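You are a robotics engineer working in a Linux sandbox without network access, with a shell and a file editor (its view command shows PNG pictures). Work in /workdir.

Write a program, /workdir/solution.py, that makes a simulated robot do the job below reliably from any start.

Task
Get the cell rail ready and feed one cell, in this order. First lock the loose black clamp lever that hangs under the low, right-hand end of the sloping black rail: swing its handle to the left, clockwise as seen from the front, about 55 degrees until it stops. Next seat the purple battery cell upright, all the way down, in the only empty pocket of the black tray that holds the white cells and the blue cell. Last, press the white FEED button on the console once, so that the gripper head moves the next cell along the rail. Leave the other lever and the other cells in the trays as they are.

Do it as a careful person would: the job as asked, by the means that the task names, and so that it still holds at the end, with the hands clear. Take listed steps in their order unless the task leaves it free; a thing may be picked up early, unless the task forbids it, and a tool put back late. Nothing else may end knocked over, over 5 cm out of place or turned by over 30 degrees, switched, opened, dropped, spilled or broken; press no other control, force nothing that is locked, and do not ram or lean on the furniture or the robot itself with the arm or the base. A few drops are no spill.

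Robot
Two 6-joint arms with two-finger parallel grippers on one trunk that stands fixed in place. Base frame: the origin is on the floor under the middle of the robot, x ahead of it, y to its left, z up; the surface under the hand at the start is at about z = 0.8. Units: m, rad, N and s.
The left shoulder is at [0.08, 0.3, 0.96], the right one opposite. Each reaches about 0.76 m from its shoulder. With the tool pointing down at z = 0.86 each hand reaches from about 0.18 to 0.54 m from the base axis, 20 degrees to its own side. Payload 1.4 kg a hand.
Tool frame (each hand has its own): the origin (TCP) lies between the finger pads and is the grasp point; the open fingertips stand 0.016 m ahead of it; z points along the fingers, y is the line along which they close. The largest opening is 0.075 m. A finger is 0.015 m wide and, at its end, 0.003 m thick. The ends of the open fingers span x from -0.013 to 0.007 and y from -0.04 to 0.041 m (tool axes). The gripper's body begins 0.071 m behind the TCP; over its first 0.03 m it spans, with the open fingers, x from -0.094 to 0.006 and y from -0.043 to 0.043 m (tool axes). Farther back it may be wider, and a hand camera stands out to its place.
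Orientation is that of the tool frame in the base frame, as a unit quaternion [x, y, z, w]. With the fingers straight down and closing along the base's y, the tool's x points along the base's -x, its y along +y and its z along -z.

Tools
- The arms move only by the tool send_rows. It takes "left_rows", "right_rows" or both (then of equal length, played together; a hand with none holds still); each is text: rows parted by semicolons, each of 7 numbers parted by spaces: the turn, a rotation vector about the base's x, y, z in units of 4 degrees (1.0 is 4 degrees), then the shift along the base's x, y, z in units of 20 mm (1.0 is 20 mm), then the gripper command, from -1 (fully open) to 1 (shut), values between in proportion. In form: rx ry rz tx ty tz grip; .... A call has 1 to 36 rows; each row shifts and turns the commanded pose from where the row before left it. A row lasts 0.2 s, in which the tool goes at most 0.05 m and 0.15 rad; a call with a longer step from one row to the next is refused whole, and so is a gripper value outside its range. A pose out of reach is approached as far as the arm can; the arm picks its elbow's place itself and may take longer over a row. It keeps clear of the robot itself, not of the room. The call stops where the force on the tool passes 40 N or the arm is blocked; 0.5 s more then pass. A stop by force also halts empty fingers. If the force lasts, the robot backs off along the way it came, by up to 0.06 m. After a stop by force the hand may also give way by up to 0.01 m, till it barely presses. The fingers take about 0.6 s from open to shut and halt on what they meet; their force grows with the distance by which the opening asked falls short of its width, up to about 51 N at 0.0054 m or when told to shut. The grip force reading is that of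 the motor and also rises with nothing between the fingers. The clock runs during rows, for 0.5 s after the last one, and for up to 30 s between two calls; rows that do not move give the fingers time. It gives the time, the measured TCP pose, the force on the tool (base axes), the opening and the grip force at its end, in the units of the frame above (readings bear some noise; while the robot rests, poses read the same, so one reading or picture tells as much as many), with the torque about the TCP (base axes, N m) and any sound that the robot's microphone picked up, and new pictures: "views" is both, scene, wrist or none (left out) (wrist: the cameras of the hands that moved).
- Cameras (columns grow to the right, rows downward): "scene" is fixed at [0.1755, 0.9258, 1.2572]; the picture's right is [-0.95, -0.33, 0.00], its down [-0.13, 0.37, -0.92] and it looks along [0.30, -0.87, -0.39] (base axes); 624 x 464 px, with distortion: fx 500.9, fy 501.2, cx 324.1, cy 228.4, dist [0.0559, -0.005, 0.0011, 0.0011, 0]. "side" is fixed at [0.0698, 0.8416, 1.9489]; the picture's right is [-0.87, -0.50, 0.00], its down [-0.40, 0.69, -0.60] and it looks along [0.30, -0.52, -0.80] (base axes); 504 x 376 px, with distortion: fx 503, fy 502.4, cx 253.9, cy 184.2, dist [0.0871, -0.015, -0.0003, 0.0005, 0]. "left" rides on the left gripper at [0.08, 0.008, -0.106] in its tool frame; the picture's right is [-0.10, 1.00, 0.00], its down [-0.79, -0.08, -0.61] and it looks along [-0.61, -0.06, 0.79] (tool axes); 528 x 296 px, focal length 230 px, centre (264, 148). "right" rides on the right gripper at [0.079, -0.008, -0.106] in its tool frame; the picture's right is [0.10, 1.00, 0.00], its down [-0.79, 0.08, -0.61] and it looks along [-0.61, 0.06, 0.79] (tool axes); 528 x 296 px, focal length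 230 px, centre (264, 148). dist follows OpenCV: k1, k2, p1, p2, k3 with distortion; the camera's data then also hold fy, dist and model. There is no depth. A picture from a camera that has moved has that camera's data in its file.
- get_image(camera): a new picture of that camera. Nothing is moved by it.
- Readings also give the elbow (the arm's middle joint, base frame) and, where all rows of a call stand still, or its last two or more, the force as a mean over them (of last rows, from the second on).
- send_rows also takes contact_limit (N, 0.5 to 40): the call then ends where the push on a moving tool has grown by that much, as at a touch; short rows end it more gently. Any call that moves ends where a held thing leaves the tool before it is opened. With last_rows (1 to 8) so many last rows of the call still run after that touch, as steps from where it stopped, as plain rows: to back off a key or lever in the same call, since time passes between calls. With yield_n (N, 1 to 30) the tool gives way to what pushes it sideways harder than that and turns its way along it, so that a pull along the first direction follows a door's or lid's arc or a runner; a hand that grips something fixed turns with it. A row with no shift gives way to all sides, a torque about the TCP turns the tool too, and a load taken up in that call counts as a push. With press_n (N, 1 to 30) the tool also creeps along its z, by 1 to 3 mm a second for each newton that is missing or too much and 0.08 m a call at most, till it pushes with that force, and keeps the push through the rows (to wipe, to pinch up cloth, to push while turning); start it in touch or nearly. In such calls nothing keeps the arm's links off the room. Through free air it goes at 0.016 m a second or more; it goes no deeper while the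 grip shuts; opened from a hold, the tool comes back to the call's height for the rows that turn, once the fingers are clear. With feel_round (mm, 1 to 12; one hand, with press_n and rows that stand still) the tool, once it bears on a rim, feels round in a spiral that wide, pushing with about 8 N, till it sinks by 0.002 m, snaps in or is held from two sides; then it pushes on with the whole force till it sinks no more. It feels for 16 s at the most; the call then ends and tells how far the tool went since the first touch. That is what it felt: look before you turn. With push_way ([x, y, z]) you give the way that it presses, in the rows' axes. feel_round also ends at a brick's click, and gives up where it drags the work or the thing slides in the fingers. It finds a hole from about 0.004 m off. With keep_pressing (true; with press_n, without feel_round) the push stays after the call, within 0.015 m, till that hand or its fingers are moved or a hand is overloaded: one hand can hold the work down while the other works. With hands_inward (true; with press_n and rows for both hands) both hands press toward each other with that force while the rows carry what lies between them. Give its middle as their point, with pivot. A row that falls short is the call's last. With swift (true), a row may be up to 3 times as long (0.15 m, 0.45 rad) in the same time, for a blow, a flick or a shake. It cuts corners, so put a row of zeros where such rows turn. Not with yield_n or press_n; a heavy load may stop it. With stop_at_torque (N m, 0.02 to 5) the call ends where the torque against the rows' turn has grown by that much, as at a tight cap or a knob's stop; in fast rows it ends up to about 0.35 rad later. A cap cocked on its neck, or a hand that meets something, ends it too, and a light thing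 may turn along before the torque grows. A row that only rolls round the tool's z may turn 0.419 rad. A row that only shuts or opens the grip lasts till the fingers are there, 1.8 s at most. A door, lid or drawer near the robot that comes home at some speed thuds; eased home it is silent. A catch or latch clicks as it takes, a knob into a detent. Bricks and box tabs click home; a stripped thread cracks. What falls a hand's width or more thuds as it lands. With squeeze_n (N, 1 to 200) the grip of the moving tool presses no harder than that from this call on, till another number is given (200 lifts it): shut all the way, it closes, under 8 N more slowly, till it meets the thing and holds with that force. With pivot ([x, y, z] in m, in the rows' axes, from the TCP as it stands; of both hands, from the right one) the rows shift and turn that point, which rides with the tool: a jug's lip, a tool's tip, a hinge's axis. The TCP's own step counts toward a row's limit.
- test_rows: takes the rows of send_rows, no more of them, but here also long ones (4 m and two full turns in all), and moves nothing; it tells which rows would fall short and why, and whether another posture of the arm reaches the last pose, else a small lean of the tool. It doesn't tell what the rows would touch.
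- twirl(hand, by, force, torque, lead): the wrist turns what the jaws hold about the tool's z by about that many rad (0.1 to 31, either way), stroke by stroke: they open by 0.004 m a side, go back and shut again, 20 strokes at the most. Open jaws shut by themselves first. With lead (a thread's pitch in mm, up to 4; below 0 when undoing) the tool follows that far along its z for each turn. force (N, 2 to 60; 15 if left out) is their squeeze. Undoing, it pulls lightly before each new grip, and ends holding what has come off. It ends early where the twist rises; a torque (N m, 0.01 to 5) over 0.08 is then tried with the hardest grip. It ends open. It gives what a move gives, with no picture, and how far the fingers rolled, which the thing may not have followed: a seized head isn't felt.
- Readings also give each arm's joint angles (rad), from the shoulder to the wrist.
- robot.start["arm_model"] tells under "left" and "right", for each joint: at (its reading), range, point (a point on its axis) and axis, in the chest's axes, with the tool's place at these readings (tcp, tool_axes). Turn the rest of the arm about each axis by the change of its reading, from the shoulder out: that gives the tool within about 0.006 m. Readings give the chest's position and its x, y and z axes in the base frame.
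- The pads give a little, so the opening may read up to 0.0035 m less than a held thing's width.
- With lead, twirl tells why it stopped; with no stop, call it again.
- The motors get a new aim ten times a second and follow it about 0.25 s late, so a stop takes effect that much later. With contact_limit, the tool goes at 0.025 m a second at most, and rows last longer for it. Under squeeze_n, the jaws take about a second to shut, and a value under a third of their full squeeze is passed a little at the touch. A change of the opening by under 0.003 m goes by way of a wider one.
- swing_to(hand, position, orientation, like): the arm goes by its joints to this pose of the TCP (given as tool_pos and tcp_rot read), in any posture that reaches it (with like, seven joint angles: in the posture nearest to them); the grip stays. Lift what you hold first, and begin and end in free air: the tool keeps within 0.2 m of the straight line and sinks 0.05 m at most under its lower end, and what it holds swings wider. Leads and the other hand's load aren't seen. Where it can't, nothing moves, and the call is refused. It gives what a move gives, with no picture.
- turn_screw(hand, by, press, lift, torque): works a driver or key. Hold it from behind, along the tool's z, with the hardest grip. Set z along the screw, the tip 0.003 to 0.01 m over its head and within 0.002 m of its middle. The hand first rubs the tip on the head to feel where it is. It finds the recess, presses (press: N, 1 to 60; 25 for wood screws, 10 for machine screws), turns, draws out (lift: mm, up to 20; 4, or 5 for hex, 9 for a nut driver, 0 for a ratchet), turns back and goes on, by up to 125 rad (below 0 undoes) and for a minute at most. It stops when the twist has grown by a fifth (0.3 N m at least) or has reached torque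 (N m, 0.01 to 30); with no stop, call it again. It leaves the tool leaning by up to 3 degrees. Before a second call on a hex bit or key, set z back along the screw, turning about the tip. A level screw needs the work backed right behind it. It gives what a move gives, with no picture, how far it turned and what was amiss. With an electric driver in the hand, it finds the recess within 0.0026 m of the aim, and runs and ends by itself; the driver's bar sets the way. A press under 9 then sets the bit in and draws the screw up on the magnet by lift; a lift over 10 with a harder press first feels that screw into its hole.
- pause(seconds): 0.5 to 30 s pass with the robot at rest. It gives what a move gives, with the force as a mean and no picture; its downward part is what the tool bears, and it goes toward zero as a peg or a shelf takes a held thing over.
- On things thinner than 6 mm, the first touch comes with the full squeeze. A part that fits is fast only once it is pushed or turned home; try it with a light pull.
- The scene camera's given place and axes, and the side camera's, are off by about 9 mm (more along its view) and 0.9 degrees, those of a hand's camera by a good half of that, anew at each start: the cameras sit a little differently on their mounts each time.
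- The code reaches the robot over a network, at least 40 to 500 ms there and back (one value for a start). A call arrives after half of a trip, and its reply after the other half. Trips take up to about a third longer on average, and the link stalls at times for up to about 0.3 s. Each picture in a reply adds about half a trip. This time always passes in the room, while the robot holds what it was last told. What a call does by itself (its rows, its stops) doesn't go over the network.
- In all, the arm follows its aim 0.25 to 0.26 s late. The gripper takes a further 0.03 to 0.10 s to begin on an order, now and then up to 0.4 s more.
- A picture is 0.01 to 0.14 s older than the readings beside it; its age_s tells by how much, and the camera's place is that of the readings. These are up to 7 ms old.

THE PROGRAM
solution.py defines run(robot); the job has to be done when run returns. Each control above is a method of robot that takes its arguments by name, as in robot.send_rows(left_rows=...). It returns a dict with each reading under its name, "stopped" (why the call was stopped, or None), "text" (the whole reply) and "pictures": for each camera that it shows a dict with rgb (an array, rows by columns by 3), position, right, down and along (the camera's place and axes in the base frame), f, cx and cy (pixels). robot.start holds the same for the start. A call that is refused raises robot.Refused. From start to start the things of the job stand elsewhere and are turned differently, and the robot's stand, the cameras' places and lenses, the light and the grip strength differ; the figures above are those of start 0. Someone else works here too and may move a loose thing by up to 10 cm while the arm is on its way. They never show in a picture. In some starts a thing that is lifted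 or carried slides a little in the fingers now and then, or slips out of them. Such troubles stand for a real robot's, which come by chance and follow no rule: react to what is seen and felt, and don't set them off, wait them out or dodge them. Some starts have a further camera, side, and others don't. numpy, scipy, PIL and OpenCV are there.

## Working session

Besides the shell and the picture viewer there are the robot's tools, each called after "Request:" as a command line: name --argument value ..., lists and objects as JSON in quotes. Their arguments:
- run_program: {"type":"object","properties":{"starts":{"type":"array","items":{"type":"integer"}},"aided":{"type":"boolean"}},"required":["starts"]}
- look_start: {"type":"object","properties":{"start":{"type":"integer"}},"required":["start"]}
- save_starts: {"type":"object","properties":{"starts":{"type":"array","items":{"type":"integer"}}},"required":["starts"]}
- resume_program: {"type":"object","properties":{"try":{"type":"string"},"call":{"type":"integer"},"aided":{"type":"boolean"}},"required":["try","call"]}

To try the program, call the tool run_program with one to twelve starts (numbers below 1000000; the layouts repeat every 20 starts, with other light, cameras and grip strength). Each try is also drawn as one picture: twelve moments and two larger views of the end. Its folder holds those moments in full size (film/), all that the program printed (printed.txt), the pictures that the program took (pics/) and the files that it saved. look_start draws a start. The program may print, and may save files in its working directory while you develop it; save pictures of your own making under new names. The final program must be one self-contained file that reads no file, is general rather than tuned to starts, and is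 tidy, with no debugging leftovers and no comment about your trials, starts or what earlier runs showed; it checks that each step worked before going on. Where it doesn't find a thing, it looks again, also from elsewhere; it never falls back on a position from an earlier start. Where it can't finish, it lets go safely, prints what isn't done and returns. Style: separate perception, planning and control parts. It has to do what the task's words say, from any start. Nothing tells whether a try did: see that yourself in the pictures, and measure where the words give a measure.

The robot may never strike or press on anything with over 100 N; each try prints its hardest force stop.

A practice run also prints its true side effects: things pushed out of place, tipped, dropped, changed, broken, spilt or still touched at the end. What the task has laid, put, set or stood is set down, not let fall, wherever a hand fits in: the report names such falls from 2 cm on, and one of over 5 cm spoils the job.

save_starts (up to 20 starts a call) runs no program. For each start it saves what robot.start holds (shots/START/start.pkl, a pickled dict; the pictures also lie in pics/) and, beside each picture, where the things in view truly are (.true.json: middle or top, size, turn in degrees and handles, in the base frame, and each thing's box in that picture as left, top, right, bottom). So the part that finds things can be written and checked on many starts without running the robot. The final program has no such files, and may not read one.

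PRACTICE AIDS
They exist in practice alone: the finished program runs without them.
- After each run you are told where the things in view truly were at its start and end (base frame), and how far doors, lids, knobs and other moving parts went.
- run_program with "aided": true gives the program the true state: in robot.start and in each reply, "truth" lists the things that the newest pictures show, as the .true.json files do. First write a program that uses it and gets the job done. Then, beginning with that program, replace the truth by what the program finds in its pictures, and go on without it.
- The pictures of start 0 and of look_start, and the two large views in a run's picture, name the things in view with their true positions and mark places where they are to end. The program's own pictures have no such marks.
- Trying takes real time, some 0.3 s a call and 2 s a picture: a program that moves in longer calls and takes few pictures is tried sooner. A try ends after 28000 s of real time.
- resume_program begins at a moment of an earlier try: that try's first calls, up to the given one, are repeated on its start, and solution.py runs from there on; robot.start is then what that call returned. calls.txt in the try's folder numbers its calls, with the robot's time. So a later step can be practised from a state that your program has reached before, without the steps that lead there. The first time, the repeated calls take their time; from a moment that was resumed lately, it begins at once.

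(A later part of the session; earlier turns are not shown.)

```bash
cd /workdir && cat src/c* src/d*
```

```text
# ======================================================================================
# Perception
# ======================================================================================

def sample(image, pixels, how=cv2.INTER_LINEAR):
    shape = pixels.shape[:-1] + image.shape[2:]
    if pixels.size == 0:
        return np.zeros(shape)
    grid = np.clip(pixels, -99, 9999).astype(np.float32).reshape(len(pixels), -1, 2)
    return cv2.remap(image, grid, None, how, borderMode=cv2.BORDER_REPLICATE).reshape(shape)


class Photo:
    """A hand camera's picture, with its colour cast taken out. Points are in camera axes."""

    def __init__(self, picture):
        rgb = np.asarray(picture["rgb"], np.float32)
        grey = rgb.mean(2)
        low, high = np.percentile(grey, [65, 92])
        white = np.median(rgb[(grey >= low) & (grey <= high)], 0)
        rgb = rgb * (170 / np.maximum(white, 1)).astype(np.float32)
        self.focal, self.centre = picture["f"], np.array([picture["cx"], picture["cy"]]) - 0.5
        self.light = (rgb.max(2) + rgb.mean(2)) / 2
        self.colour = rgb
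        self.red, self.green, self.blue = cv2.split(cv2.GaussianBlur(rgb, (0, 0), 1.0) + 6)
        self.purple = np.minimum(self.red, self.blue) - self.green
        smooth = np.log(cv2.GaussianBlur(self.light, (0, 0), 1.5) + 20)
        rise = np.dstack([cv2.Sobel(smooth, -1, 1, 0), cv2.Sobel(smooth, -1, 0, 1)]) / 8
        self.rise = rise / (norm(rise, axis=2, keepdims=True) + 0.04)
        self.covered = np.zeros(grey.shape, np.uint8)
        self.pose, self.anchored = np.eye(4), False

    @property
    def eye(self):
        return self.pose[:3, 3]

    def project(self, points):
        return points[..., :2] / np.maximum(points[..., 2:], 1e-3) * self.focal + self.centre

    def pixels(self, places):
        """Where places in the frame of `pose` show."""
        return self.project(carry(inv(self.pose), places))

    def spot(self, pixel, height):
        """The place at a given height that a pixel shows, in the frame of `pose`."""
        ray = self.pose[:3, :3] @ np.r_[(pixel - self.centre) / self.focal, 1]
        return self.eye + ray * (height - self.eye[2]) / min(ray[2], -1e-3)

    def hull(self, pixels, border=0):
        """A mask of the convex hull of pixels."""
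        corners = cv2.convexHull(np.clip(pixels, -3000, 3000).round().astype(np.int32))
        mask = cv2.fillConvexPoly(np.zeros_like(self.covered), corners, 1)
        return cv2.polylines(mask, [corners], True, 1, max(2 * border, 1))

    def cover(self, points):
        """Leave out the part of the picture behind a convex body."""
        self.covered = self.covered | self.hull(self.project(points), 3)

    def shows(self, pixels, margin=3):
        rows, columns = self.covered.shape
        inside = ((pixels > margin) & (pixels < [columns - 1 - margin, rows - 1 - margin])).all(-1)
        return inside & (sample(self.covered, pixels, cv2.INTER_NEAREST) == 0)

    def trace(self, outline):
        """An outline's pixels and their normals toward the brighter side."""
        pixels = self.project(outline)
        along = unit(pixels[..., 1, :] - pixels[..., 0, :])
        return pixels[..., 0, :], along[..., ::-1] * [1, -1]

    def brightening(self, strips):
        """How steeply the brightness rises along strips of half-pixel steps."""
        profile = sample(self.light, strips, cv2.INTER_CUBIC).mean(2)
        return profile[:, 6:-4] - profile[:, 4:-6]

    def purpling(self, strips):
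        """How sharply the colour changes along such strips where they turn purple."""
        profile = sample(self.colour, strips, cv2.INTER_CUBIC).mean(2)
        purple = np.clip(sample(self.purple / (self.green + 25), strips).mean(2), 0, 0.2)
        turning = np.clip(purple[:, 10:] - purple[:, :-10] + 0.015, 0, 0.1) / 0.1
        return norm(profile[:, 6:-4] - profile[:, 4:-6], axis=2) * turning

    def match(self, outlines):
        """How well each of several placings of an outline lies on edges."""
        pixels, normals = self.trace(outlines)
        rise = (sample(self.rise, pixels) * normals).sum(-1)
        return (np.maximum(rise, 0) ** 2 * self.shows(pixels)).sum(-1)

    def blobs(self, mask, least):
        """The pixel lists of a mask's patches, largest first."""
        count, labels, stats, _ = cv2.connectedComponentsWithStats(
            (mask & (self.covered == 0)).astype(np.uint8))
        order = sorted(range(1, count), key=lambda i: -stats[i, cv2.CC_STAT_AREA])
        return [np.argwhere(labels == i)[:, ::-1] for i in order[:25]
                if stats[i, cv2.CC_STAT_AREA] >= least]


def snap(edges, pixels, normals, reach):
    """The strongest edge near each pixel along its normal, and whether there is one."""
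    steps = np.arange(-reach - 3, reach + 3.01, 0.5)
    rays = pixels[:, None] + steps[:, None] * normals[:, None]
    beside = (normals[:, ::-1] * [1, -1])[:, None]
    rise, steps = edges(np.stack([rays - beside, rays, rays + beside], 2)), steps[5:-5]
    best = np.argmax((rise * (1 - 0.3 * (steps / reach) ** 2))[:, 1:-1], 1) + 1
    before, peak, after = (rise[np.arange(len(best)), best + k] for k in (-1, 0, 1))
    shift = np.clip(0.5 * (before - after) / np.minimum(before - 2 * peak + after, -1e-6), -1, 1)
    glare = 0.11        # bright areas bleed into dark ones by about this many pixels
    found = pixels + (steps[best] + 0.5 * shift + glare)[:, None] * normals
    return found, (peak > 4) & (peak >= before) & (peak >= after)


@dataclass
class Fit:
    values: np.ndarray
    covariance: np.ndarray
    shown: int
    hits: int

    @property
    def share(self):
        return self.hits / max(self.shown, 1)


def best_start(photo, outline_at, mean, covariance):
    """Of many parameters drawn round a mean, those whose outline lies best on edges."""
    starts = np.vstack([mean, np.random.default_rng(0).multivariate_normal(mean, covariance, 500)])
    return starts[photo.match(np.array([outline_at(start) for start in starts])).argmax()]


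def fit_outline(photo, edges, outline_at, covariance, start=None, reaches=(4, 3, 2, 2), noise=0.5):
    """Fit parameters, expected at zero with a covariance, so that their outline lies on edges."""
    prior = information = inv(covariance)
    values = np.zeros(len(prior)) if start is None else np.array(start, float)
    for reach in reaches:
        pixels, normals = photo.trace(outline_at(values))
        found, good = snap(edges, pixels, normals, reach)
        shown = photo.shows(pixels)
        good &= shown

        def misses(trial):
            return ((photo.project(outline_at(trial)[good, 0]) - found[good]) * normals[good]).sum(1)

        for _ in range(3):
            miss, jacobian = slopes(misses, values)
            weighted = jacobian.T / (1 + (miss / (0.6 * noise * reach)) ** 2) ** 2 / noise ** 2
            information = weighted @ jacobian + prior
            values = values - solve(information, weighted @ miss + prior @ values)
    return Fit(values, inv(information), shown.sum(), (abs(misses(values)) < 1.6 * noise).sum())


def camera_pose(picture):
    axes = np.array([picture["right"], picture["down"], picture["along"]]).T
    return frame(picture["position"], rotation(turn_of(axes)))


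def find_mount(picture, stated, opening):
    """The camera's true pose on the tool, from where the open fingers are in its picture."""
    photo, outline = Photo(picture), carry(inv(stated), finger_outline(opening))
    across, along = np.arange(-0.012, 0.0121, 0.0015), np.arange(-0.021, 0.0211, 0.003)
    shifts = np.array(list(product(across, across, along)))
    best = shifts[photo.match(outline - shifts[:, None, None]).argmax()]
    fit = fit_outline(photo, photo.brightening, lambda step: carry(inv(motion(step)), outline),
                      np.diag([0.003, 0.003, 0.006, 0.006, 0.006, 0.006]) ** 2, np.r_[best, 0, 0, 0])
    return stated @ motion(fit.values) if fit.share > 0.6 else None


def find_buttons(photo, table):
    """Rough poses of the bench frame, from rows of a blue, a yellow and a green button."""
    red, green, blue = photo.red, photo.green, photo.blue
    masks = ((blue > 1.35 * red) & (blue > 1.15 * green) & (blue > 80),
             (red > 1.4 * blue) & (green > 1.25 * blue) & (red > green) & (red > 100),
             (green > 1.25 * red) & (green > 1.15 * blue) & (green > 80))
    places = [[photo.spot(blob.mean(0), table + BUTTON_TOP) for blob in photo.blobs(mask, 12)]
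              for mask in masks]
    rows = []
    for first, middle, last in product(*places):
        stretch = abs(np.log(norm(first - last) / (2 * BUTTON_PITCH) + 1e-9))
        bend = norm(first + last - 2 * middle) / BUTTON_PITCH
        if stretch < 0.3 and bend < 0.25:
            left = unit(first - last)
            origin = middle + 2 * BUTTON_PITCH * left - BUTTON_TOP * Z
            rows.append((stretch + bend, frame(origin, np.array([np.cross(left, Z), left, Z]).T)))
    return [pose for _, pose in sorted(rows, key=lambda row: row[0])[:3]]


class Tracker:
    """A Kalman filter that turns one arm's readings into true poses in the bench frame.

    Its state holds corrections of the base's pose, of the joints' zeros and scales, and of the
    tool's pose on the wrist. Each picture of the machine improves them.
    """

    SPREAD = np.r_[0.04, 0.04, 0.02, 0.01, 0.01, 0.12, [0.01] * 3, [0.03] * 3, [0.004] * 6,
                   [0.001] * 3, [0.005] * 3]
    PLAY = 0.002        # rad of backlash in each joint

    def __init__(self, linkage, start):
        self.linkage, self.side = linkage, linkage.side
        self.stated_mount = inv(linkage.read(start)[0]) @ camera_pose(start["pictures"][self.side])
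        self.mount = None
        self.base, self.found = np.eye(4), False
        self.state, self.covariance = np.zeros(24), np.diag(self.SPREAD ** 2)
        self.calibrate(start)

    def calibrate(self, reply):
        if self.mount is None:
            self.mount = find_mount(reply["pictures"][self.side], self.stated_mount,
                                    reply[self.side + "_width"])
        return self.mount is not None

    def true_pose(self, read, angles, state=None):
        state = self.state if state is None else state
        bent = angles + state[6:12] + state[12:18] * (angles - self.linkage.home)
        bend = self.linkage.forward(bent)[0] @ inv(self.linkage.forward(angles)[0])
        return motion(state[:6]) @ self.base @ bend @ read @ motion(state[18:])

    def angles_for(self, pose, seed):
        """The joint readings at which the tool truly has a pose, and by how far it misses it."""
        state, home = self.state, self.linkage.home
        aim = inv(self.stand) @ pose @ inv(motion(state[18:]))
        bent, miss = self.linkage.inverse(aim, seed)
        return home + (bent - home - state[6:12]) / (1 + state[12:18]), miss

    @property
    def stand(self):
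        """The pose of the robot's base."""
        return motion(self.state[:6]) @ self.base

    def torques(self, angles, push):
        """The joint torques that give a force and a torque at the tool."""
        return self.linkage.forward(angles)[1].T @ (push.reshape(2, 3) @ self.stand[:3, :3]).ravel()

    def develop(self, reply):
        """A reply's photo at its expected pose, with the gripper left out."""
        photo = Photo(reply["pictures"][self.side])
        to_camera = inv(self.mount)
        for side in (-1, 1):
            corners = carry(to_camera, finger_corners(side, reply[self.side + "_width"]))
            photo.cover(corners[[0, 1, 2, 4, 5]])
            photo.cover(corners[[2, 3, 5, 6, 7, 8, 9]])
        body = np.array(list(product((-0.094, 0.006), (-0.045, 0.045), (-0.062, -0.09))))
        photo.cover(carry(to_camera, body))
        photo.pose = self._camera(reply, self.state)
        return photo

    def _camera(self, reply, state):
        read = camera_pose(reply["pictures"][self.side]) @ inv(self.stated_mount)
        return self.true_pose(read, self.linkage.read(reply)[1], state) @ self.mount

    def search(self, reply, table):
        """Look for the console in a reply's picture; tells whether the bench frame is now known."""
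        if self.calibrate(reply):
            for bench in find_buttons(self.develop(reply), table):
                self.base = inv(bench)
                if self.update(reply, self.develop(reply), least=100):
                    self.found = True
                    return True
                self.base = np.eye(4)
        return False

    def update(self, reply, photo, least=12):
        """Correct the photo's pose and the filter by the machine's edges, if enough are seen."""
        expected = photo.pose
        _, effect = slopes(lambda s: gap(np.eye(4), inv(expected) @ self._camera(reply, s)), self.state)
        play = self.PLAY * effect[:, 6:12]
        spread = (effect @ self.covariance @ effect.T + play @ play.T
                  + np.diag([3e-4] * 3 + [7e-4] * 3) ** 2)
        outline = carry(inv(expected), machine_outline(photo.eye))

        def placing(part):
            return lambda step: carry(inv(motion(step)), part)

        def fitted(part, start, reaches):
            return fit_outline(photo, photo.brightening, placing(part), spread, start, reaches)

        fit = fitted(outline, None, (5, 3, 2, 2))
        if fit.share < 0.75:
            console = outline[carry(expected, outline)[:, 0, 0] < 0.1]
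            rough = fitted(console, None, (12, 9, 7, 5, 3, 2))
            start = best_start(photo, placing(outline), rough.values, 4 * rough.covariance)
            fit = max(fit, fitted(outline, start, (5, 3, 2, 2)), key=lambda f: f.hits)
        if fit.hits < least or fit.share < 0.55 or fit.values @ solve(spread, fit.values) > 50:
            return False
        gain = self.covariance @ effect.T @ inv(spread)
        self.state = self.state + gain @ fit.values
        self.covariance = self.covariance - gain @ (spread - fit.covariance) @ gain.T
        photo.pose, photo.anchored = expected @ motion(fit.values), True
        return True
def lever_angle(photo):
    """The handle's angle, or None if it does not stand out."""
    angles = np.arange(LEVER_LOOSE - 12, LEVER_LOCKED + 12, 0.5)
    outlines = carry(inv(photo.pose), np.array([lever_outline(angle) for angle in angles]))
    scores = np.sqrt(np.prod([photo.match(side) for side in np.hsplit(outlines, 2)], 0))
    return angles[scores.argmax()] if scores.max() > 1.5 else None


def fit_tray(photo, tray, spread):
    """The tray near a guess, and the fit that found it."""
    outline = tray.outline(photo.eye)
    steep = unit(photo.eye - outline[:, 0])[:, 2] > 0.13
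    outline = outline[steep & in_sight(tray.solids() + CONSOLE, photo.eye, outline[:, 0])]
    outline, to_camera = carry(inv(flat(*tray.place)), outline), inv(photo.pose)
    covariance = np.diag([spread, spread, 12 * spread]) ** 2

    def outline_at(step):
        return carry(to_camera @ flat(*(tray.place + step)), outline)

    start = best_start(photo, outline_at, np.zeros(3), covariance / 4)
    fit = fit_outline(photo, photo.brightening, outline_at, covariance, start)
    return replace(tray, place=tray.place + fit.values), fit


CAP_MARK = 0.02     # a cap marks more than this, a cell's plain bottom less


def cap_marks(photo, cells):
    """How clearly each cell's cap shows as a dark ring in a bright rim; NaN where it is hidden."""
    def ring(radius):
        return photo.pixels(np.array([cell.ring(CELL_LENGTH, radius, 20) for cell in cells]))

    rim, dark = ring(0.0093), ring(0.0062)
    bright = sample(photo.light, rim)
    marks = np.percentile((bright - sample(photo.light, dark)) / (bright + 40), 40, axis=1)
    return np.where(photo.shows(rim).mean(1) > 0.8, marks, np.nan)


def find_tray(photo):
    """The black tray around the blue cell, if it and its only empty pocket can be made out."""
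    red, green, blue = photo.red, photo.green, photo.blue
    top, guesses = TRAY_FLOOR + CELL_LENGTH, []
    for blob in photo.blobs((blue > 1.4 * red) & (green > 1.2 * red) & (blue > green), 15):
        spots = np.array([photo.spot(pixel, top) for pixel in cv2.convexHull(blob)[:, 0]])
        far = spots[norm(spots - photo.eye, axis=1).argmax()]
        cell = far - CELL_RADIUS * unit((far - photo.eye) * [1, 1, 0])
        if norm(cell) < 0.5 and cell[0] < 0.27 and distance_to(CONSOLE, cell - 0.04 * Z) > 0.005:
            guesses += [Tray(np.r_[(cell - rotation(Z * yaw) @ pocket)[:2], yaw])
                        for yaw in np.radians(np.arange(-90, 90, 5)) for pocket in POCKETS]
    if not guesses:
        return None
    outlines = np.array([tray.outline(photo.eye) for tray in guesses])
    shifts = np.array(list(product(*[np.arange(-0.016, 0.017, 0.004)] * 2, [0])))
    scores = np.array([photo.match(carry(inv(photo.pose), outlines + shift))
                       for shift in shifts])
    best = [Tray(guesses[i].place + shifts[scores[:, i].argmax()])
            for i in np.argsort(-scores.max(0))[:6]]
    tray, fit = max((fit_tray(photo, tray, 0.005) for tray in best), key=lambda f: f[1].hits)
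    marks = cap_marks(photo, [Cell(pocket + TRAY_FLOOR * Z, Z) for pocket in tray.pockets])
    if fit.hits < 45 or fit.share < 0.55:
        return None
    empty = np.flatnonzero(marks < 0.3 * np.nanmedian(marks))
    return fit_tray(photo, replace(tray, empty=empty[0]), 0.003)[0] if len(empty) == 1 else None


def fit_cell(photo, cell, freedom, solids, reaches=(6, 4, 3, 3)):
    """The purple cell near a guess; the rows of `freedom` are its likely shifts and turns."""
    keep = in_sight(solids, photo.eye, cell.outline(photo.eye)[:, 0])
    to_camera = inv(photo.pose)
    fit = fit_outline(photo, photo.purpling,
                      lambda v: carry(to_camera, cell.varied(v @ freedom).outline(photo.eye)[keep]),
                      np.eye(len(freedom)), reaches=reaches, noise=0.8)
    return cell.varied(fit.values @ freedom), fit


def purple_blobs(photo):
    """The two largest purple patches that are not far off."""
    red, green, blue = photo.red, photo.green, photo.blue
    mask = (red > 1.13 * green) & (blue > 1.1 * green) & (red < 1.35 * blue) & (blue < 1.25 * red)
    return [blob for blob in photo.blobs(mask & (red > 50), 50)
            if norm(photo.spot(blob.mean(0), CELL_LENGTH / 2) - photo.eye) < 0.55][:2]


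def overlap(photo, cell, blob, solids):
    """The share that what shows of a cell and a patch of the photo have in common."""
    outline = cell.outline(photo.eye)[:, 0]
    outline = outline[in_sight(solids, photo.eye, outline)]
    if len(outline) < 3:
        return 0.0
    first, second = (photo.hull(pixels) > photo.covered for pixels in (photo.pixels(outline), blob))
    return np.count_nonzero(first & second) / max(np.count_nonzero(first | second), 1)


def find_cell(photo, solids):
    """The purple cell as it stands or lies on the table; which end is its cap is left open."""
    on_table = np.diag([0.02, 0.02, 0, 0, 0, 0.3])[[0, 1, 5]]
    for blob in purple_blobs(photo):
        spots = np.array([photo.spot(pixel, CELL_RADIUS) for pixel in blob[::1 + len(blob) // 200]])
        way = np.linalg.svd(spots - spots.mean(0), full_matrices=False)[2][0]
        guesses = [Cell(photo.spot(blob.mean(0), CELL_LENGTH / 2) * [1, 1, 0], Z),
                   Cell(spots.mean(0) - way * CELL_LENGTH / 2, way)]
        fits = [fit_cell(photo, guess, on_table, solids, (14, 10, 7, 5, 3, 3)) for guess in guesses]
        cell, fit = max(fits, key=lambda f: overlap(photo, f[0], blob, solids))
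        free = distance_to(solids, cell.at(CELL_RADIUS)) > 0.005
        if free and overlap(photo, cell, blob, solids) > 0.72 and fit.hits >= 18 and fit.share > 0.6:
            return cell
    return None


def find_leaning_cell(photos, solids):
    """The purple cell in whatever pose, from photos of several sides; its axis points upward."""
    views = [(photo, blob) for photo in photos for blob in purple_blobs(photo)[:1]]
    if len(views) < 2:
        return None

    def agreement(cell):
        return np.mean([overlap(photo, cell, blob, solids) for photo, blob in views])

    def refined(cell):
        freedom, shares = np.diag([0.008, 0.008, 0.008, 0.2, 0.2, 0.2]), []
        for reaches, (photo, _) in product(((8, 5, 3), (4, 3)), views):
            cell, fit = fit_cell(photo, cell, freedom, solids, reaches)
            freedom = 2 * np.linalg.cholesky(fit.covariance).T @ freedom
            shares.append(fit.share)
        return cell, agreement(cell) * np.mean(shares[len(views):])

    first, patch = views[0]
    axes = [direction(yaw, 180 - tilt) for tilt, step in ((0, 360), (27, 45), (55, 24), (83, 24))
            for yaw in range(0, 360, step)]
    guesses = [Cell(first.spot(patch.mean(0), height) - axis * CELL_LENGTH / 2, axis)
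               for height, axis in product(np.arange(0.01, 0.09, 0.015), axes)]
    cell, score = max(map(refined, sorted(guesses, key=agreement)[-8:]), key=lambda r: r[1])
    if score < 0.55:
        return None
    return cell if cell.axis[2] > 0 else cell.flipped()


def follow_cell(photo, cell, solids):
    """The loose cell, if it still is about where it was."""
    freedom = np.diag([0.004, 0.004, 0.001, 0, 0, 0.05])[[0, 1, 2, 5]]
    seen, fit = fit_cell(photo, cell, freedom, solids, (12, 8, 5, 3, 3))
    return seen if fit.hits >= 16 and fit.share > 0.5 and norm(fit.values) < 5 else None


def follow_tray(photo, tray):
    """The tray where it was last seen, else wherever it shows; None if it does not."""
    near, fit = fit_tray(photo, tray, 0.002)
    return near if fit.hits >= 10 and fit.share > 0.45 else find_tray(photo)


def foot_slide(photo, cell, solids):
    """How far beyond its supposed foot a cell's purple ends; 0 where that cannot be seen."""
    beyond = np.arange(-0.02, 0.035, 0.0005)
    ring = cell.ring(0, CELL_RADIUS, 20)
    front = ring[np.argsort(norm(ring - photo.eye, axis=1))[:7]]
    strips = front[:, None] - beyond[:, None] * cell.axis
    pixels = photo.pixels(strips)
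    shown = photo.shows(pixels) & np.array([in_sight(solids, photo.eye, strip) for strip in strips])
    ends = []
    for purple, visible in zip(sample(photo.purple, pixels), shown):
        level = np.median(purple[:25])
        end = np.cumsum(purple - level / 2).argmax()
        if level > 8 and visible[:end + 6].all():
            ends.append(beyond[end])
    return np.median(ends) if len(ends) > 1 else 0.0


def sits_in_pocket(photo, tray):
    """Whether the purple cell's outline is that of one upright on the pocket's floor."""
    freedom = np.diag([0.001, 0.001, 0.002, 0.02, 0.02, 0])[:5]
    cell, fit = fit_cell(photo, Cell(tray.seat, Z), freedom, tray.solids() + CONSOLE, (5, 4, 3, 3))
    miss = cell.at(CELL_LENGTH) - tray.seat - CELL_LENGTH * Z
    return fit.hits >= 14 and fit.share > 0.65 and norm(miss[:2]) < 0.005 and miss[2] < 0.003


def display_text(photo):
    """How brightly the console's display is lit along its length; NaN where it is hidden."""
    grid = np.array([[(x, y, 0.0534) for x in np.linspace(0.046, 0.062, 9)]
                     for y in np.arange(-0.16, 0.004, 0.001)])
    pixels = photo.pixels(grid)
    lit = np.where(photo.shows(pixels), sample(photo.green, pixels), np.nan).mean(1)
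    return np.convolve(lit, np.ones(5) / 5, "valid")


def text_changed(before, after):
    both = np.isfinite(before + after)
    return both.sum() > 40 and np.corrcoef(before[both], after[both])[0, 1] < 0.75
```

```bash
cd /workdir && cat src/e* src/f*
```

```text
# ======================================================================================
# Planning
# ======================================================================================

WIDEST, GRASP_OPENING, LEVER_OPENING = 0.075, 0.06, 0.036
RELEASE_OPENING, ASTRIDE_OPENING = 0.03, 0.01

# Where the fingers have a cell's axis: to hold it standing, to hold it lying, to drag it.
IN_PADS, IN_TIPS, AT_TIPS = np.array([(-0.002, 0, 0), (0, 0, 0.008), (0.006, 0, 0.0243)])
OVER_CELL = CELL_LENGTH + 0.014
LIFT = 0.04 * Z     # from where the hand works to where its routes begin and end

# The way to the lever leads over the console and past the pusher; it ends with a view of it.
LEVER_WAY = [tool_pose((-0.08, -0.15, 0.23), 0, 30), tool_pose((0.08, -0.17, 0.20), 0, 50)]
LEVER_VIEWS = [tool_pose((0.17, -0.175, 0.19), 0, 68), tool_pose((0.14, -0.16, 0.21), -6, 58),
               tool_pose((0.20, -0.185, 0.19), 0, 74)]
LEVER_GATE = tool_pose((0.243, -0.195, 0.175), 0, 68)   # the camera is past the console here

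# Places to search, the likeliest first, and free places in front of the console.
TRAY_PLACES = np.array([(x, y, 0.04) for y in (0.13, 0.25, 0.0) for x in (-0.05, 0.08, -0.15)])
CELL_PLACES = np.array(list(product((-0.29, -0.2, -0.09, 0.03, 0.15),
                                    (-0.42, -0.24, -0.06, 0.12, 0.3), [0.01])))
IN_FRONT = np.array([-0.18, -0.06, 0.01])
SPARE_PLACES = np.array(list(product((-0.22, -0.18, -0.14, -0.11), (-0.2, -0.15, -0.1, -0.05), [0])))


def lever_grip(angle, back=0.0):
    """The tool pose that holds the handle, or stands some way back from it."""
    level = tool_pose((0, 0, 0), pitch=86)[:3, :3]
    return frame(lever_point(angle, 0.047) - back * X, rotation(X * np.radians(angle)) @ level)


def grip_angle(tool):
    """The angle of the handle that a tool pose holds."""
    return bearing(tool[1:3, 1])


def planned_hold(lean, depth, where):
    """A cell in tool axes that is upright at a tool pitch of `lean`, held `depth` below its cap."""
    axis = tool_pose((0, 0, 0), pitch=lean)[2, :3]
    return Cell(where - (CELL_LENGTH - depth) * axis, axis)


UPRIGHT_HOLDS = [planned_hold(lean, depth, IN_PADS) for depth in (0.017, 0.012, 0.008)
                 for lean in (20, 25, 15, 30, 35, 10, 40, 44, 48, 0)]
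SLANTED_HOLDS = [planned_hold(lean, 0.018, IN_TIPS) for lean in (55, 60, 50, 65, 70, -45, -50)]
CROSSWISE_HOLDS = [planned_hold(sign * lean, depth, IN_TIPS) for depth in (0.035, 0.015, 0.055)
                   for lean in (90, 75, 105, 60, 120) for sign in (1, -1)]
ASTRIDE_HOLDS = [planned_hold(sign * lean, depth, AT_TIPS) for depth in (0.035, 0.018, 0.052)
                 for lean in (75, 105, 90, 60, 120, 50, 130) for sign in (1, -1)]
GRASP_HEADINGS = np.array([0, 20, -20, 40, -40, 65, -65, 90, -90])

# From the most to the least: room to spare, bend of the elbow, opening of the fingers.
GRASP_DEMANDS = [(0.003, 0.7, GRASP_OPENING), (0.002, 0.55, GRASP_OPENING), (0, 0.4, GRASP_OPENING),
                 (0, 0.4, 0.04), (0, 0.4, RELEASE_OPENING)]


def holding_pose(hold, cell, yaw):
    """The tool pose, heading along a yaw, that has a held cell where `cell` is."""
    return cell.frame(direction(yaw + 90)) @ inv(hold.frame(Y))


def held_body(hold):
    return np.vstack([finger_body(2 * CELL_RADIUS), hold.body()])


def heading_along(hold, cell):
    """The yaw at which a hold takes a lying cell from above."""
    return bearing(cell.axis) + 180 * (hold.axis[0] > 0)


def raised(pose, height):
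    return shifted(pose, max(height - pose[2, 3], 0) * Z)


class Planner:
    """Finds poses and routes that one arm reaches and that keep clear of the known things."""

    def __init__(self, tracker, tray, reserve=0.0, bend=0.4):
        self.tracker, self.tray, self.reserve, self.bend = tracker, tray, reserve, bend
        self.shoulder = carry(tracker.stand, tracker.linkage.points[0])
        robot = [post(*self.shoulder[:2], 0.066, 0.26), post(*tracker.stand[:2, 3], 0.11, 0.8)]
        self.solids = MACHINE + robot + (tray.solids() if tray else [])

    def outward(self, place):
        return bearing(place - self.shoulder)

    def reaches(self, pose):
        """Whether the arm gets there with play left in its joints and a bend in its elbow."""
        linkage = self.tracker.linkage
        angles, miss = self.tracker.angles_for(pose, linkage.home)
        slack = np.minimum(angles - linkage.low, linkage.high - angles).min()
        slack = min(slack, 1.21 - abs(angles[4] - np.pi / 2))
        return miss < 3e-4 and slack > 0.03 + 20 * self.reserve and angles[2] > self.bend

    def allows(self, poses, body, margin, floor=0.0):
        """Whether poses are in reach, with room round the hand and a margin round `body`."""
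        points = np.array([carry(pose, np.vstack([body, HAND_BULK])) for pose in poses])
        if points[..., 2].min() < floor:
            return False
        room = distance_to(self.solids, points) - self.reserve
        clear = room.min() > margin and room[:, len(body):].min() > 0.01
        return clear and all(map(self.reaches, poses))

    def crossing(self, start, end, hold, origin):
        """Both poses raised to the lowest height at which the way between them is free."""
        if hold:
            body, margin, floor = held_body(hold), 0.009, 0.011
        else:
            body, margin, floor = finger_body(WIDEST), 0.013, OVER_CELL
        for height, tilt in product(np.arange(0.04, 0.23, 0.015), (0, 0.14)):
            ends = [raised(pose, height) @ frame(axes=rotation(-tilt * Y)) for pose in (start, end)]
            path = [pose for pose in ends[:1] + path_through(ends, 0.015, 0.15)
                    if norm(gap(origin, pose) * [1, 1, 1, 0.1, 0.1, 0.1]) > 0.002]
            if not path or self.allows(path, body, margin, floor):
                return ends
        return None

    def route(self, start, end, hold=None, via=()):
        """Waypoints up, across and down, if possible by way of some poses."""
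        yaw = self.outward((start + end)[:3, 3] / 2)
        drawn_in = tool_pose(self.shoulder * [1, 1, 0] + 0.28 * direction(yaw), yaw, 20)
        for stops in ([start, *via, end], [start, end], [start, drawn_in, end]):
            legs = [self.crossing(a, b, hold, start) for a, b in zip(stops, stops[1:])]
            if all(legs):
                return sum(legs, []) + [end]
        return None

    def way_to_pocket(self, hold, yaw):
        """Poses that bring a held cell low past the console to the pocket's side, or over it."""
        seat, sides = self.tray.seat, np.degrees(self.tray.place[2]) + np.arange(0, 360, 90)
        for beside in sorted((seat + 0.031 * direction(side) for side in sides), key=sum):
            pose = holding_pose(hold, Cell(beside + LIFT, Z), yaw)
            if self.allows([pose], held_body(hold), 0.007):
                front = np.array([min(beside[0] - 0.09, -0.075), beside[1], 0])
                return [holding_pose(hold, Cell(front, Z), yaw), pose]
        return [holding_pose(hold, Cell(seat + OVER_CELL * Z, Z), yaw)]

    def view(self, place, yaw, slant, distance, floor):
        """A tool pose whose camera sees a place along a yaw, at a slant from straight down."""
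        options = []
        for aside, pitch in product(range(-100, 101, 20), range(-60, 56, 5)):
            pose = tool_pose((0, 0, 0), self.outward(place) + aside, pitch)
            camera = pose @ self.tracker.mount
            for back, swerve in product(range(3), (0, 30, -30)):
                sight = direction(yaw + swerve, slant + 8 * back) * distance * (1 + 0.15 * back)
                right, down, ahead = sight @ camera[:3, :3]
                if abs(right) < 0.9 * ahead and -0.52 * ahead < down < -0.12 * ahead:
                    cost = (0.6 * (right / ahead) ** 2 + 10 * (down / ahead + 0.27) ** 2
                            + abs(aside) / 200 + back / 8 + abs(swerve) / 70)
                    options.append((cost, shifted(pose, place - sight - camera[:3, 3])))
        poses = (pose for _, pose in sorted(options, key=lambda option: option[0])[:300])
        body = finger_body(WIDEST)
        return next((pose for pose in poses if self.allows([pose], body, 0.02, floor)), None)

    def put_yaw(self, hold, foot):
        """The best heading at which a held cell can be stood at a place, and let go."""
        goal, outward, body = Cell(foot, Z), self.outward(foot), finger_body(RELEASE_OPENING)
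        options = []
        for aside in range(-92, 93, 4):
            pose = holding_pose(hold, goal, outward + aside)
            room = distance_to(self.solids, carry(pose, HAND_BULK)).min()
            eye = (pose @ self.tracker.mount)[:3, 3] + TRAY_TOP * Z
            shown = in_sight(self.solids, eye, goal.ring(TRAY_TOP, CELL_RADIUS, 8)).mean()
            options.append((abs(aside) - 60 * shown - 2500 * min(room, 0.02), aside, pose))
        for _, aside, pose in sorted(options):
            if self.allows([pose, shifted(pose, LIFT)], body, 0.001, 0.006):
                return outward + aside
        return None

    def spare_places(self, near):
        free = SPARE_PLACES[distance_to(self.solids, SPARE_PLACES + 0.01 * Z) > 0.06]
        return sorted(free, key=lambda foot: norm(foot - near) - 2 * min(foot[0], -0.14))

    def standing_rest(self, hold, places):
        """A held cell as stood on the first place where that works, and the heading for it."""
        choices = ((Cell(foot, Z), self.put_yaw(hold, foot)) for foot in places)
        return next((choice for choice in choices if choice[1] is not None), None)

    def lying_rest(self, hold, places):
        """The same for a cell that is laid down so that another hold can stand it up."""
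        body = finger_body(GRASP_OPENING)
        for place, aside in product(places, (100, -100, 80, -80, 180, 140, -140, 50, -50, 0)):
            way = direction(self.outward(place) + aside)
            goal = Cell(place + CELL_RADIUS * Z - way * CELL_LENGTH / 2, way)
            pose = holding_pose(hold, goal, heading_along(hold, goal))
            if (self.allows([pose, shifted(pose, LIFT)], body, 0.01, -0.003)
                    and any(self.grasp_yaw(other, goal) is not None for other in SLANTED_HOLDS)):
                return goal, heading_along(hold, goal)
        return None

    def can_seat(self, hold):
        return self.put_yaw(hold, self.tray.seat) is not None

    def can_stand(self, hold):
        return self.standing_rest(hold, self.spare_places(IN_FRONT)[:4]) is not None

    def can_lay(self, hold):
        return self.lying_rest(hold, self.spare_places(IN_FRONT)[:4]) is not None

    def grasp_yaw(self, hold, cell, opening=GRASP_OPENING):
        """A heading at which the open fingers get round a cell."""
        along = [] if cell.stands else [heading_along(hold, cell)]
        around = [] if cell.lies else self.outward(cell.middle) + GRASP_HEADINGS
        for yaw in (*around, *along):
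            pose = holding_pose(hold, cell, yaw)
            way_down = [shifted(pose, share * LIFT) for share in (0, 0.25, 0.5, 1)]
            if self.allows(way_down, finger_body(opening), 0.002):
                return yaw
        return None

    def drag(self, cell):
        """Two tool poses astride a lying cell that drag it away from what hems it in."""
        spine = np.linspace(cell.at(CELL_RADIUS), cell.at(CELL_LENGTH - CELL_RADIUS), 5)
        for length, yaw in product((0.04, 0.08, 0.13, 0.2), (180, 150, 210, 240, 120, 270, 90)):
            shifts = np.linspace(0, length, 12)[:, None] * direction(yaw)
            room = distance_to(self.solids, spine + shifts[:, None]).min(1)
            if room.min() < min(room[0] - 0.004, CELL_RADIUS) or room[-1] < 0.04:
                continue
            for roll, hold in product((0, 0.2, -0.2), ASTRIDE_HOLDS):
                lean = frame(cell.foot, rotation(roll * cell.axis)) @ frame(-cell.foot)
                pose = lean @ holding_pose(hold, cell, heading_along(hold, cell))
                path = [shifted(pose, shift) for shift in (LIFT, *shifts)]
                if self.allows(path, finger_body(ASTRIDE_OPENING), 0):
                    return pose, path[-1]
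        return None

    def button_pose(self):
        """The tool pose whose shut fingertips touch the middle of FEED."""
        for pitch, aside in product((25, 32, 18, 40), (0, -15, 15, -30, 30)):
            pose = tool_pose(BUTTON_TOP * Z, self.outward(np.zeros(3)) + aside, pitch)
            pose = pose @ frame(-FINGER[0] * [1, 0, 1])
            body = finger_body(0)
            if self.allows([pose, shifted(pose, LIFT)], body[body[:, 2] < -0.01], 0.015):
                return pose
        raise Trouble("the FEED button cannot be reached")


def plan_grasp(tracker, tray, cell):
    """A hold, heading and opening to take the cell: to seat it, else to stand it up or turn it.

    Of the grasps that serve, it takes one that leaves room and reach to spare.
    """
    if cell.lies:
        purposes = [(Planner.can_stand, SLANTED_HOLDS), (Planner.can_lay, CROSSWISE_HOLDS)]
    elif cell.axis[2] > 0:
        purposes = [(Planner.can_seat, UPRIGHT_HOLDS * cell.stands),
                    (Planner.can_stand, UPRIGHT_HOLDS + SLANTED_HOLDS),
                    (Planner.can_lay, CROSSWISE_HOLDS)]
    else:
        purposes = [(Planner.can_lay, [hold.flipped() for hold in SLANTED_HOLDS] + CROSSWISE_HOLDS)]
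    for (serves, holds), (reserve, bend, opening) in product(purposes, GRASP_DEMANDS):
        planner = Planner(tracker, tray, reserve, bend)
        for hold in holds:
            yaw = planner.grasp_yaw(hold, cell, opening)
            if yaw is not None and serves(planner, hold):
                return hold, yaw, opening
    return None
# ======================================================================================
# Control
# ======================================================================================

ROW_TIME, MOST_ROWS = 0.2, 36
BRISK, STEADY, SLOW = 0.13, 0.06, 0.025     # speeds
NO_PUSH = np.zeros(6)


class Hand:
    """Moves one soft arm to true poses: in the base frame until the bench is found, then in that.

    Each joint is sent beyond its goal by what friction, sag and a wanted push take away.
    """

    STIFFNESS = np.array([80, 80, 80, 10, 10, 10])
    FRICTION = np.array([0.0024, 0.004, 0.0074, 0.005, 0.004, 0.004])
    FRICTION_PER_REACH = np.array([0, 0.019, 0, 0.018, 0, 0])
    SAG = np.array([0, -0.0017, -0.002, 0, 0, 0])

    def __init__(self, robot, side):
        self.robot, self.side = robot, side
        self.linkage = Linkage(robot.start, side)
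        self.tracker = Tracker(self.linkage, robot.start)
        self.drag, self.play, self.push = np.zeros((3, 6))
        self.sag = self.SAG
        self.opening, self.photo = WIDEST, None
        self._take(robot.start)
        self.aim = self.first_pose = self.pose

    @property
    def holds_cell(self):
        return self.opening == 0 and abs(self.width - 2 * CELL_RADIUS) < 0.005

    def _take(self, reply):
        read, angles = self.linkage.read(reply)
        self.reply, self.width = reply, reply[self.side + "_width"]
        self.angles = self.linkage.inverse(read, angles)[0]
        meant = self.angles - self.play
        self.pose = self.tracker.true_pose(self.linkage.forward(meant)[0], meant)

    def _send(self, aims, look, **options):
        for first in range(0, len(aims), MOST_ROWS):
            rows, last = [], self.aim
            for aim in aims[first:first + MOST_ROWS]:
                step = gap(last, aim).round(4)      # as fine as the robot takes a row
                last = nudged(last, step)
                row = np.r_[np.degrees(step[3:]) / 4, step[:3] / 0.02, 1 - 2 * self.opening / WIDEST]
                rows.append(" ".join(f"{value:.5f}" for value in row))
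            views = "wrist" if look and first + MOST_ROWS >= len(aims) else "none"
            self._take(self.robot.send_rows(**{self.side + "_rows": ";".join(rows)}, views=views,
                                            **options))
            self.aim, self.photo = last, None
            stop = self.reply["stopped"] or next((k for k in self.reply if "out of reach" in k), None)
            if stop:
                self.aim, self.push = self.linkage.read(self.reply)[0], NO_PUSH
                raise Setback(f"a move ended early: {stop}")
        if look and self.tracker.found:
            self._develop()

    def _develop(self):
        self.photo = self.tracker.develop(self.reply)
        self.tracker.update(self.reply, self.photo)
        self.pose = self.photo.pose @ inv(self.tracker.mount)
        self.play = self.angles - self.tracker.angles_for(self.pose, self.angles)[0]

    def _lead(self, angles, drag, push):
        reach = self.linkage.forward(angles)[1][2]
        torques = self.tracker.torques(angles, push) + CELL_WEIGHT * self.holds_cell * reach
        friction = self.FRICTION + self.FRICTION_PER_REACH * abs(reach)
        return self.sag + drag * friction + torques / self.STIFFNESS

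    def _aims(self, path, pushes):
        aims, angles, drag = [], self.angles, self.drag
        for pose, push in zip(path, pushes):
            goal, miss = self.tracker.angles_for(pose, angles)
            if miss > 0.008:
                raise Setback(f"the {self.side} arm cannot reach where it has to go")
            drag = np.clip(drag + (goal + self.play - angles) / 0.0006, -1, 1)
            angles = goal + self.play
            aims.append(self.linkage.forward(angles + self._lead(angles, drag, push))[0])
        self.drag, self.push = drag, pushes[-1]
        return path_through([self.aim] + aims + aims[-1:], 0.045, 0.14)

    def move(self, *poses, speed=BRISK, opening=None, look=False, learning=0.2):
        """Go through poses in free air, and learn from the outcome how far the joints sag."""
        self.press(*poses, speed=speed, opening=opening, look=look)
        lag = self.linkage.inverse(self.aim, self.angles)[0] - self.angles
        surprise = (lag - self._lead(self.angles, self.drag, NO_PUSH)) * (abs(self.drag) > 0.7)
        self.sag = self.sag + learning * surprise / max(1, abs(surprise).max() / 0.02)

    def settle_on(self, pose):
        """Come down to a pose, always by the same way, so that each try corrects the last."""
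        high = shifted(pose, 0.014 * Z + 0.003 * pose[:3, 1])
        self.move(raised(self.pose, pose[2, 3] + 0.004), high, shifted(pose, 0.008 * Z), pose,
                  speed=SLOW, look=True, learning=0.6)

    def press(self, *poses, push=NO_PUSH, speed=SLOW, opening=None, look=False):
        """Go through poses in touch with something, building up a force and a torque."""
        self.opening = self.opening if opening is None else opening
        path = path_through([self.pose, *poses], speed * ROW_TIME, min(5 * speed * ROW_TIME, 0.11))
        last_step = gap(path[-1], ([self.pose] + path)[-2])
        path[-1:] = [nudged(path[-1], last_step * share) for share in (0.4, 0.12, 0)]
        self._send(self._aims(path, np.linspace(self.push, push, len(path) + 1)[1:]), look)

    def grip(self, opening, look=False):
        self.opening = opening
        self._send([self.aim] * 3, look)

    def look(self):
        """A photo from where the hand is."""
        if self.photo is None:
            self._send([self.aim], True)
        return self.photo

    def find_bench(self, table):
        """Look for the console in the last picture."""
        if self.tracker.search(self.reply, table):
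            self._develop()
        return self.tracker.found
```

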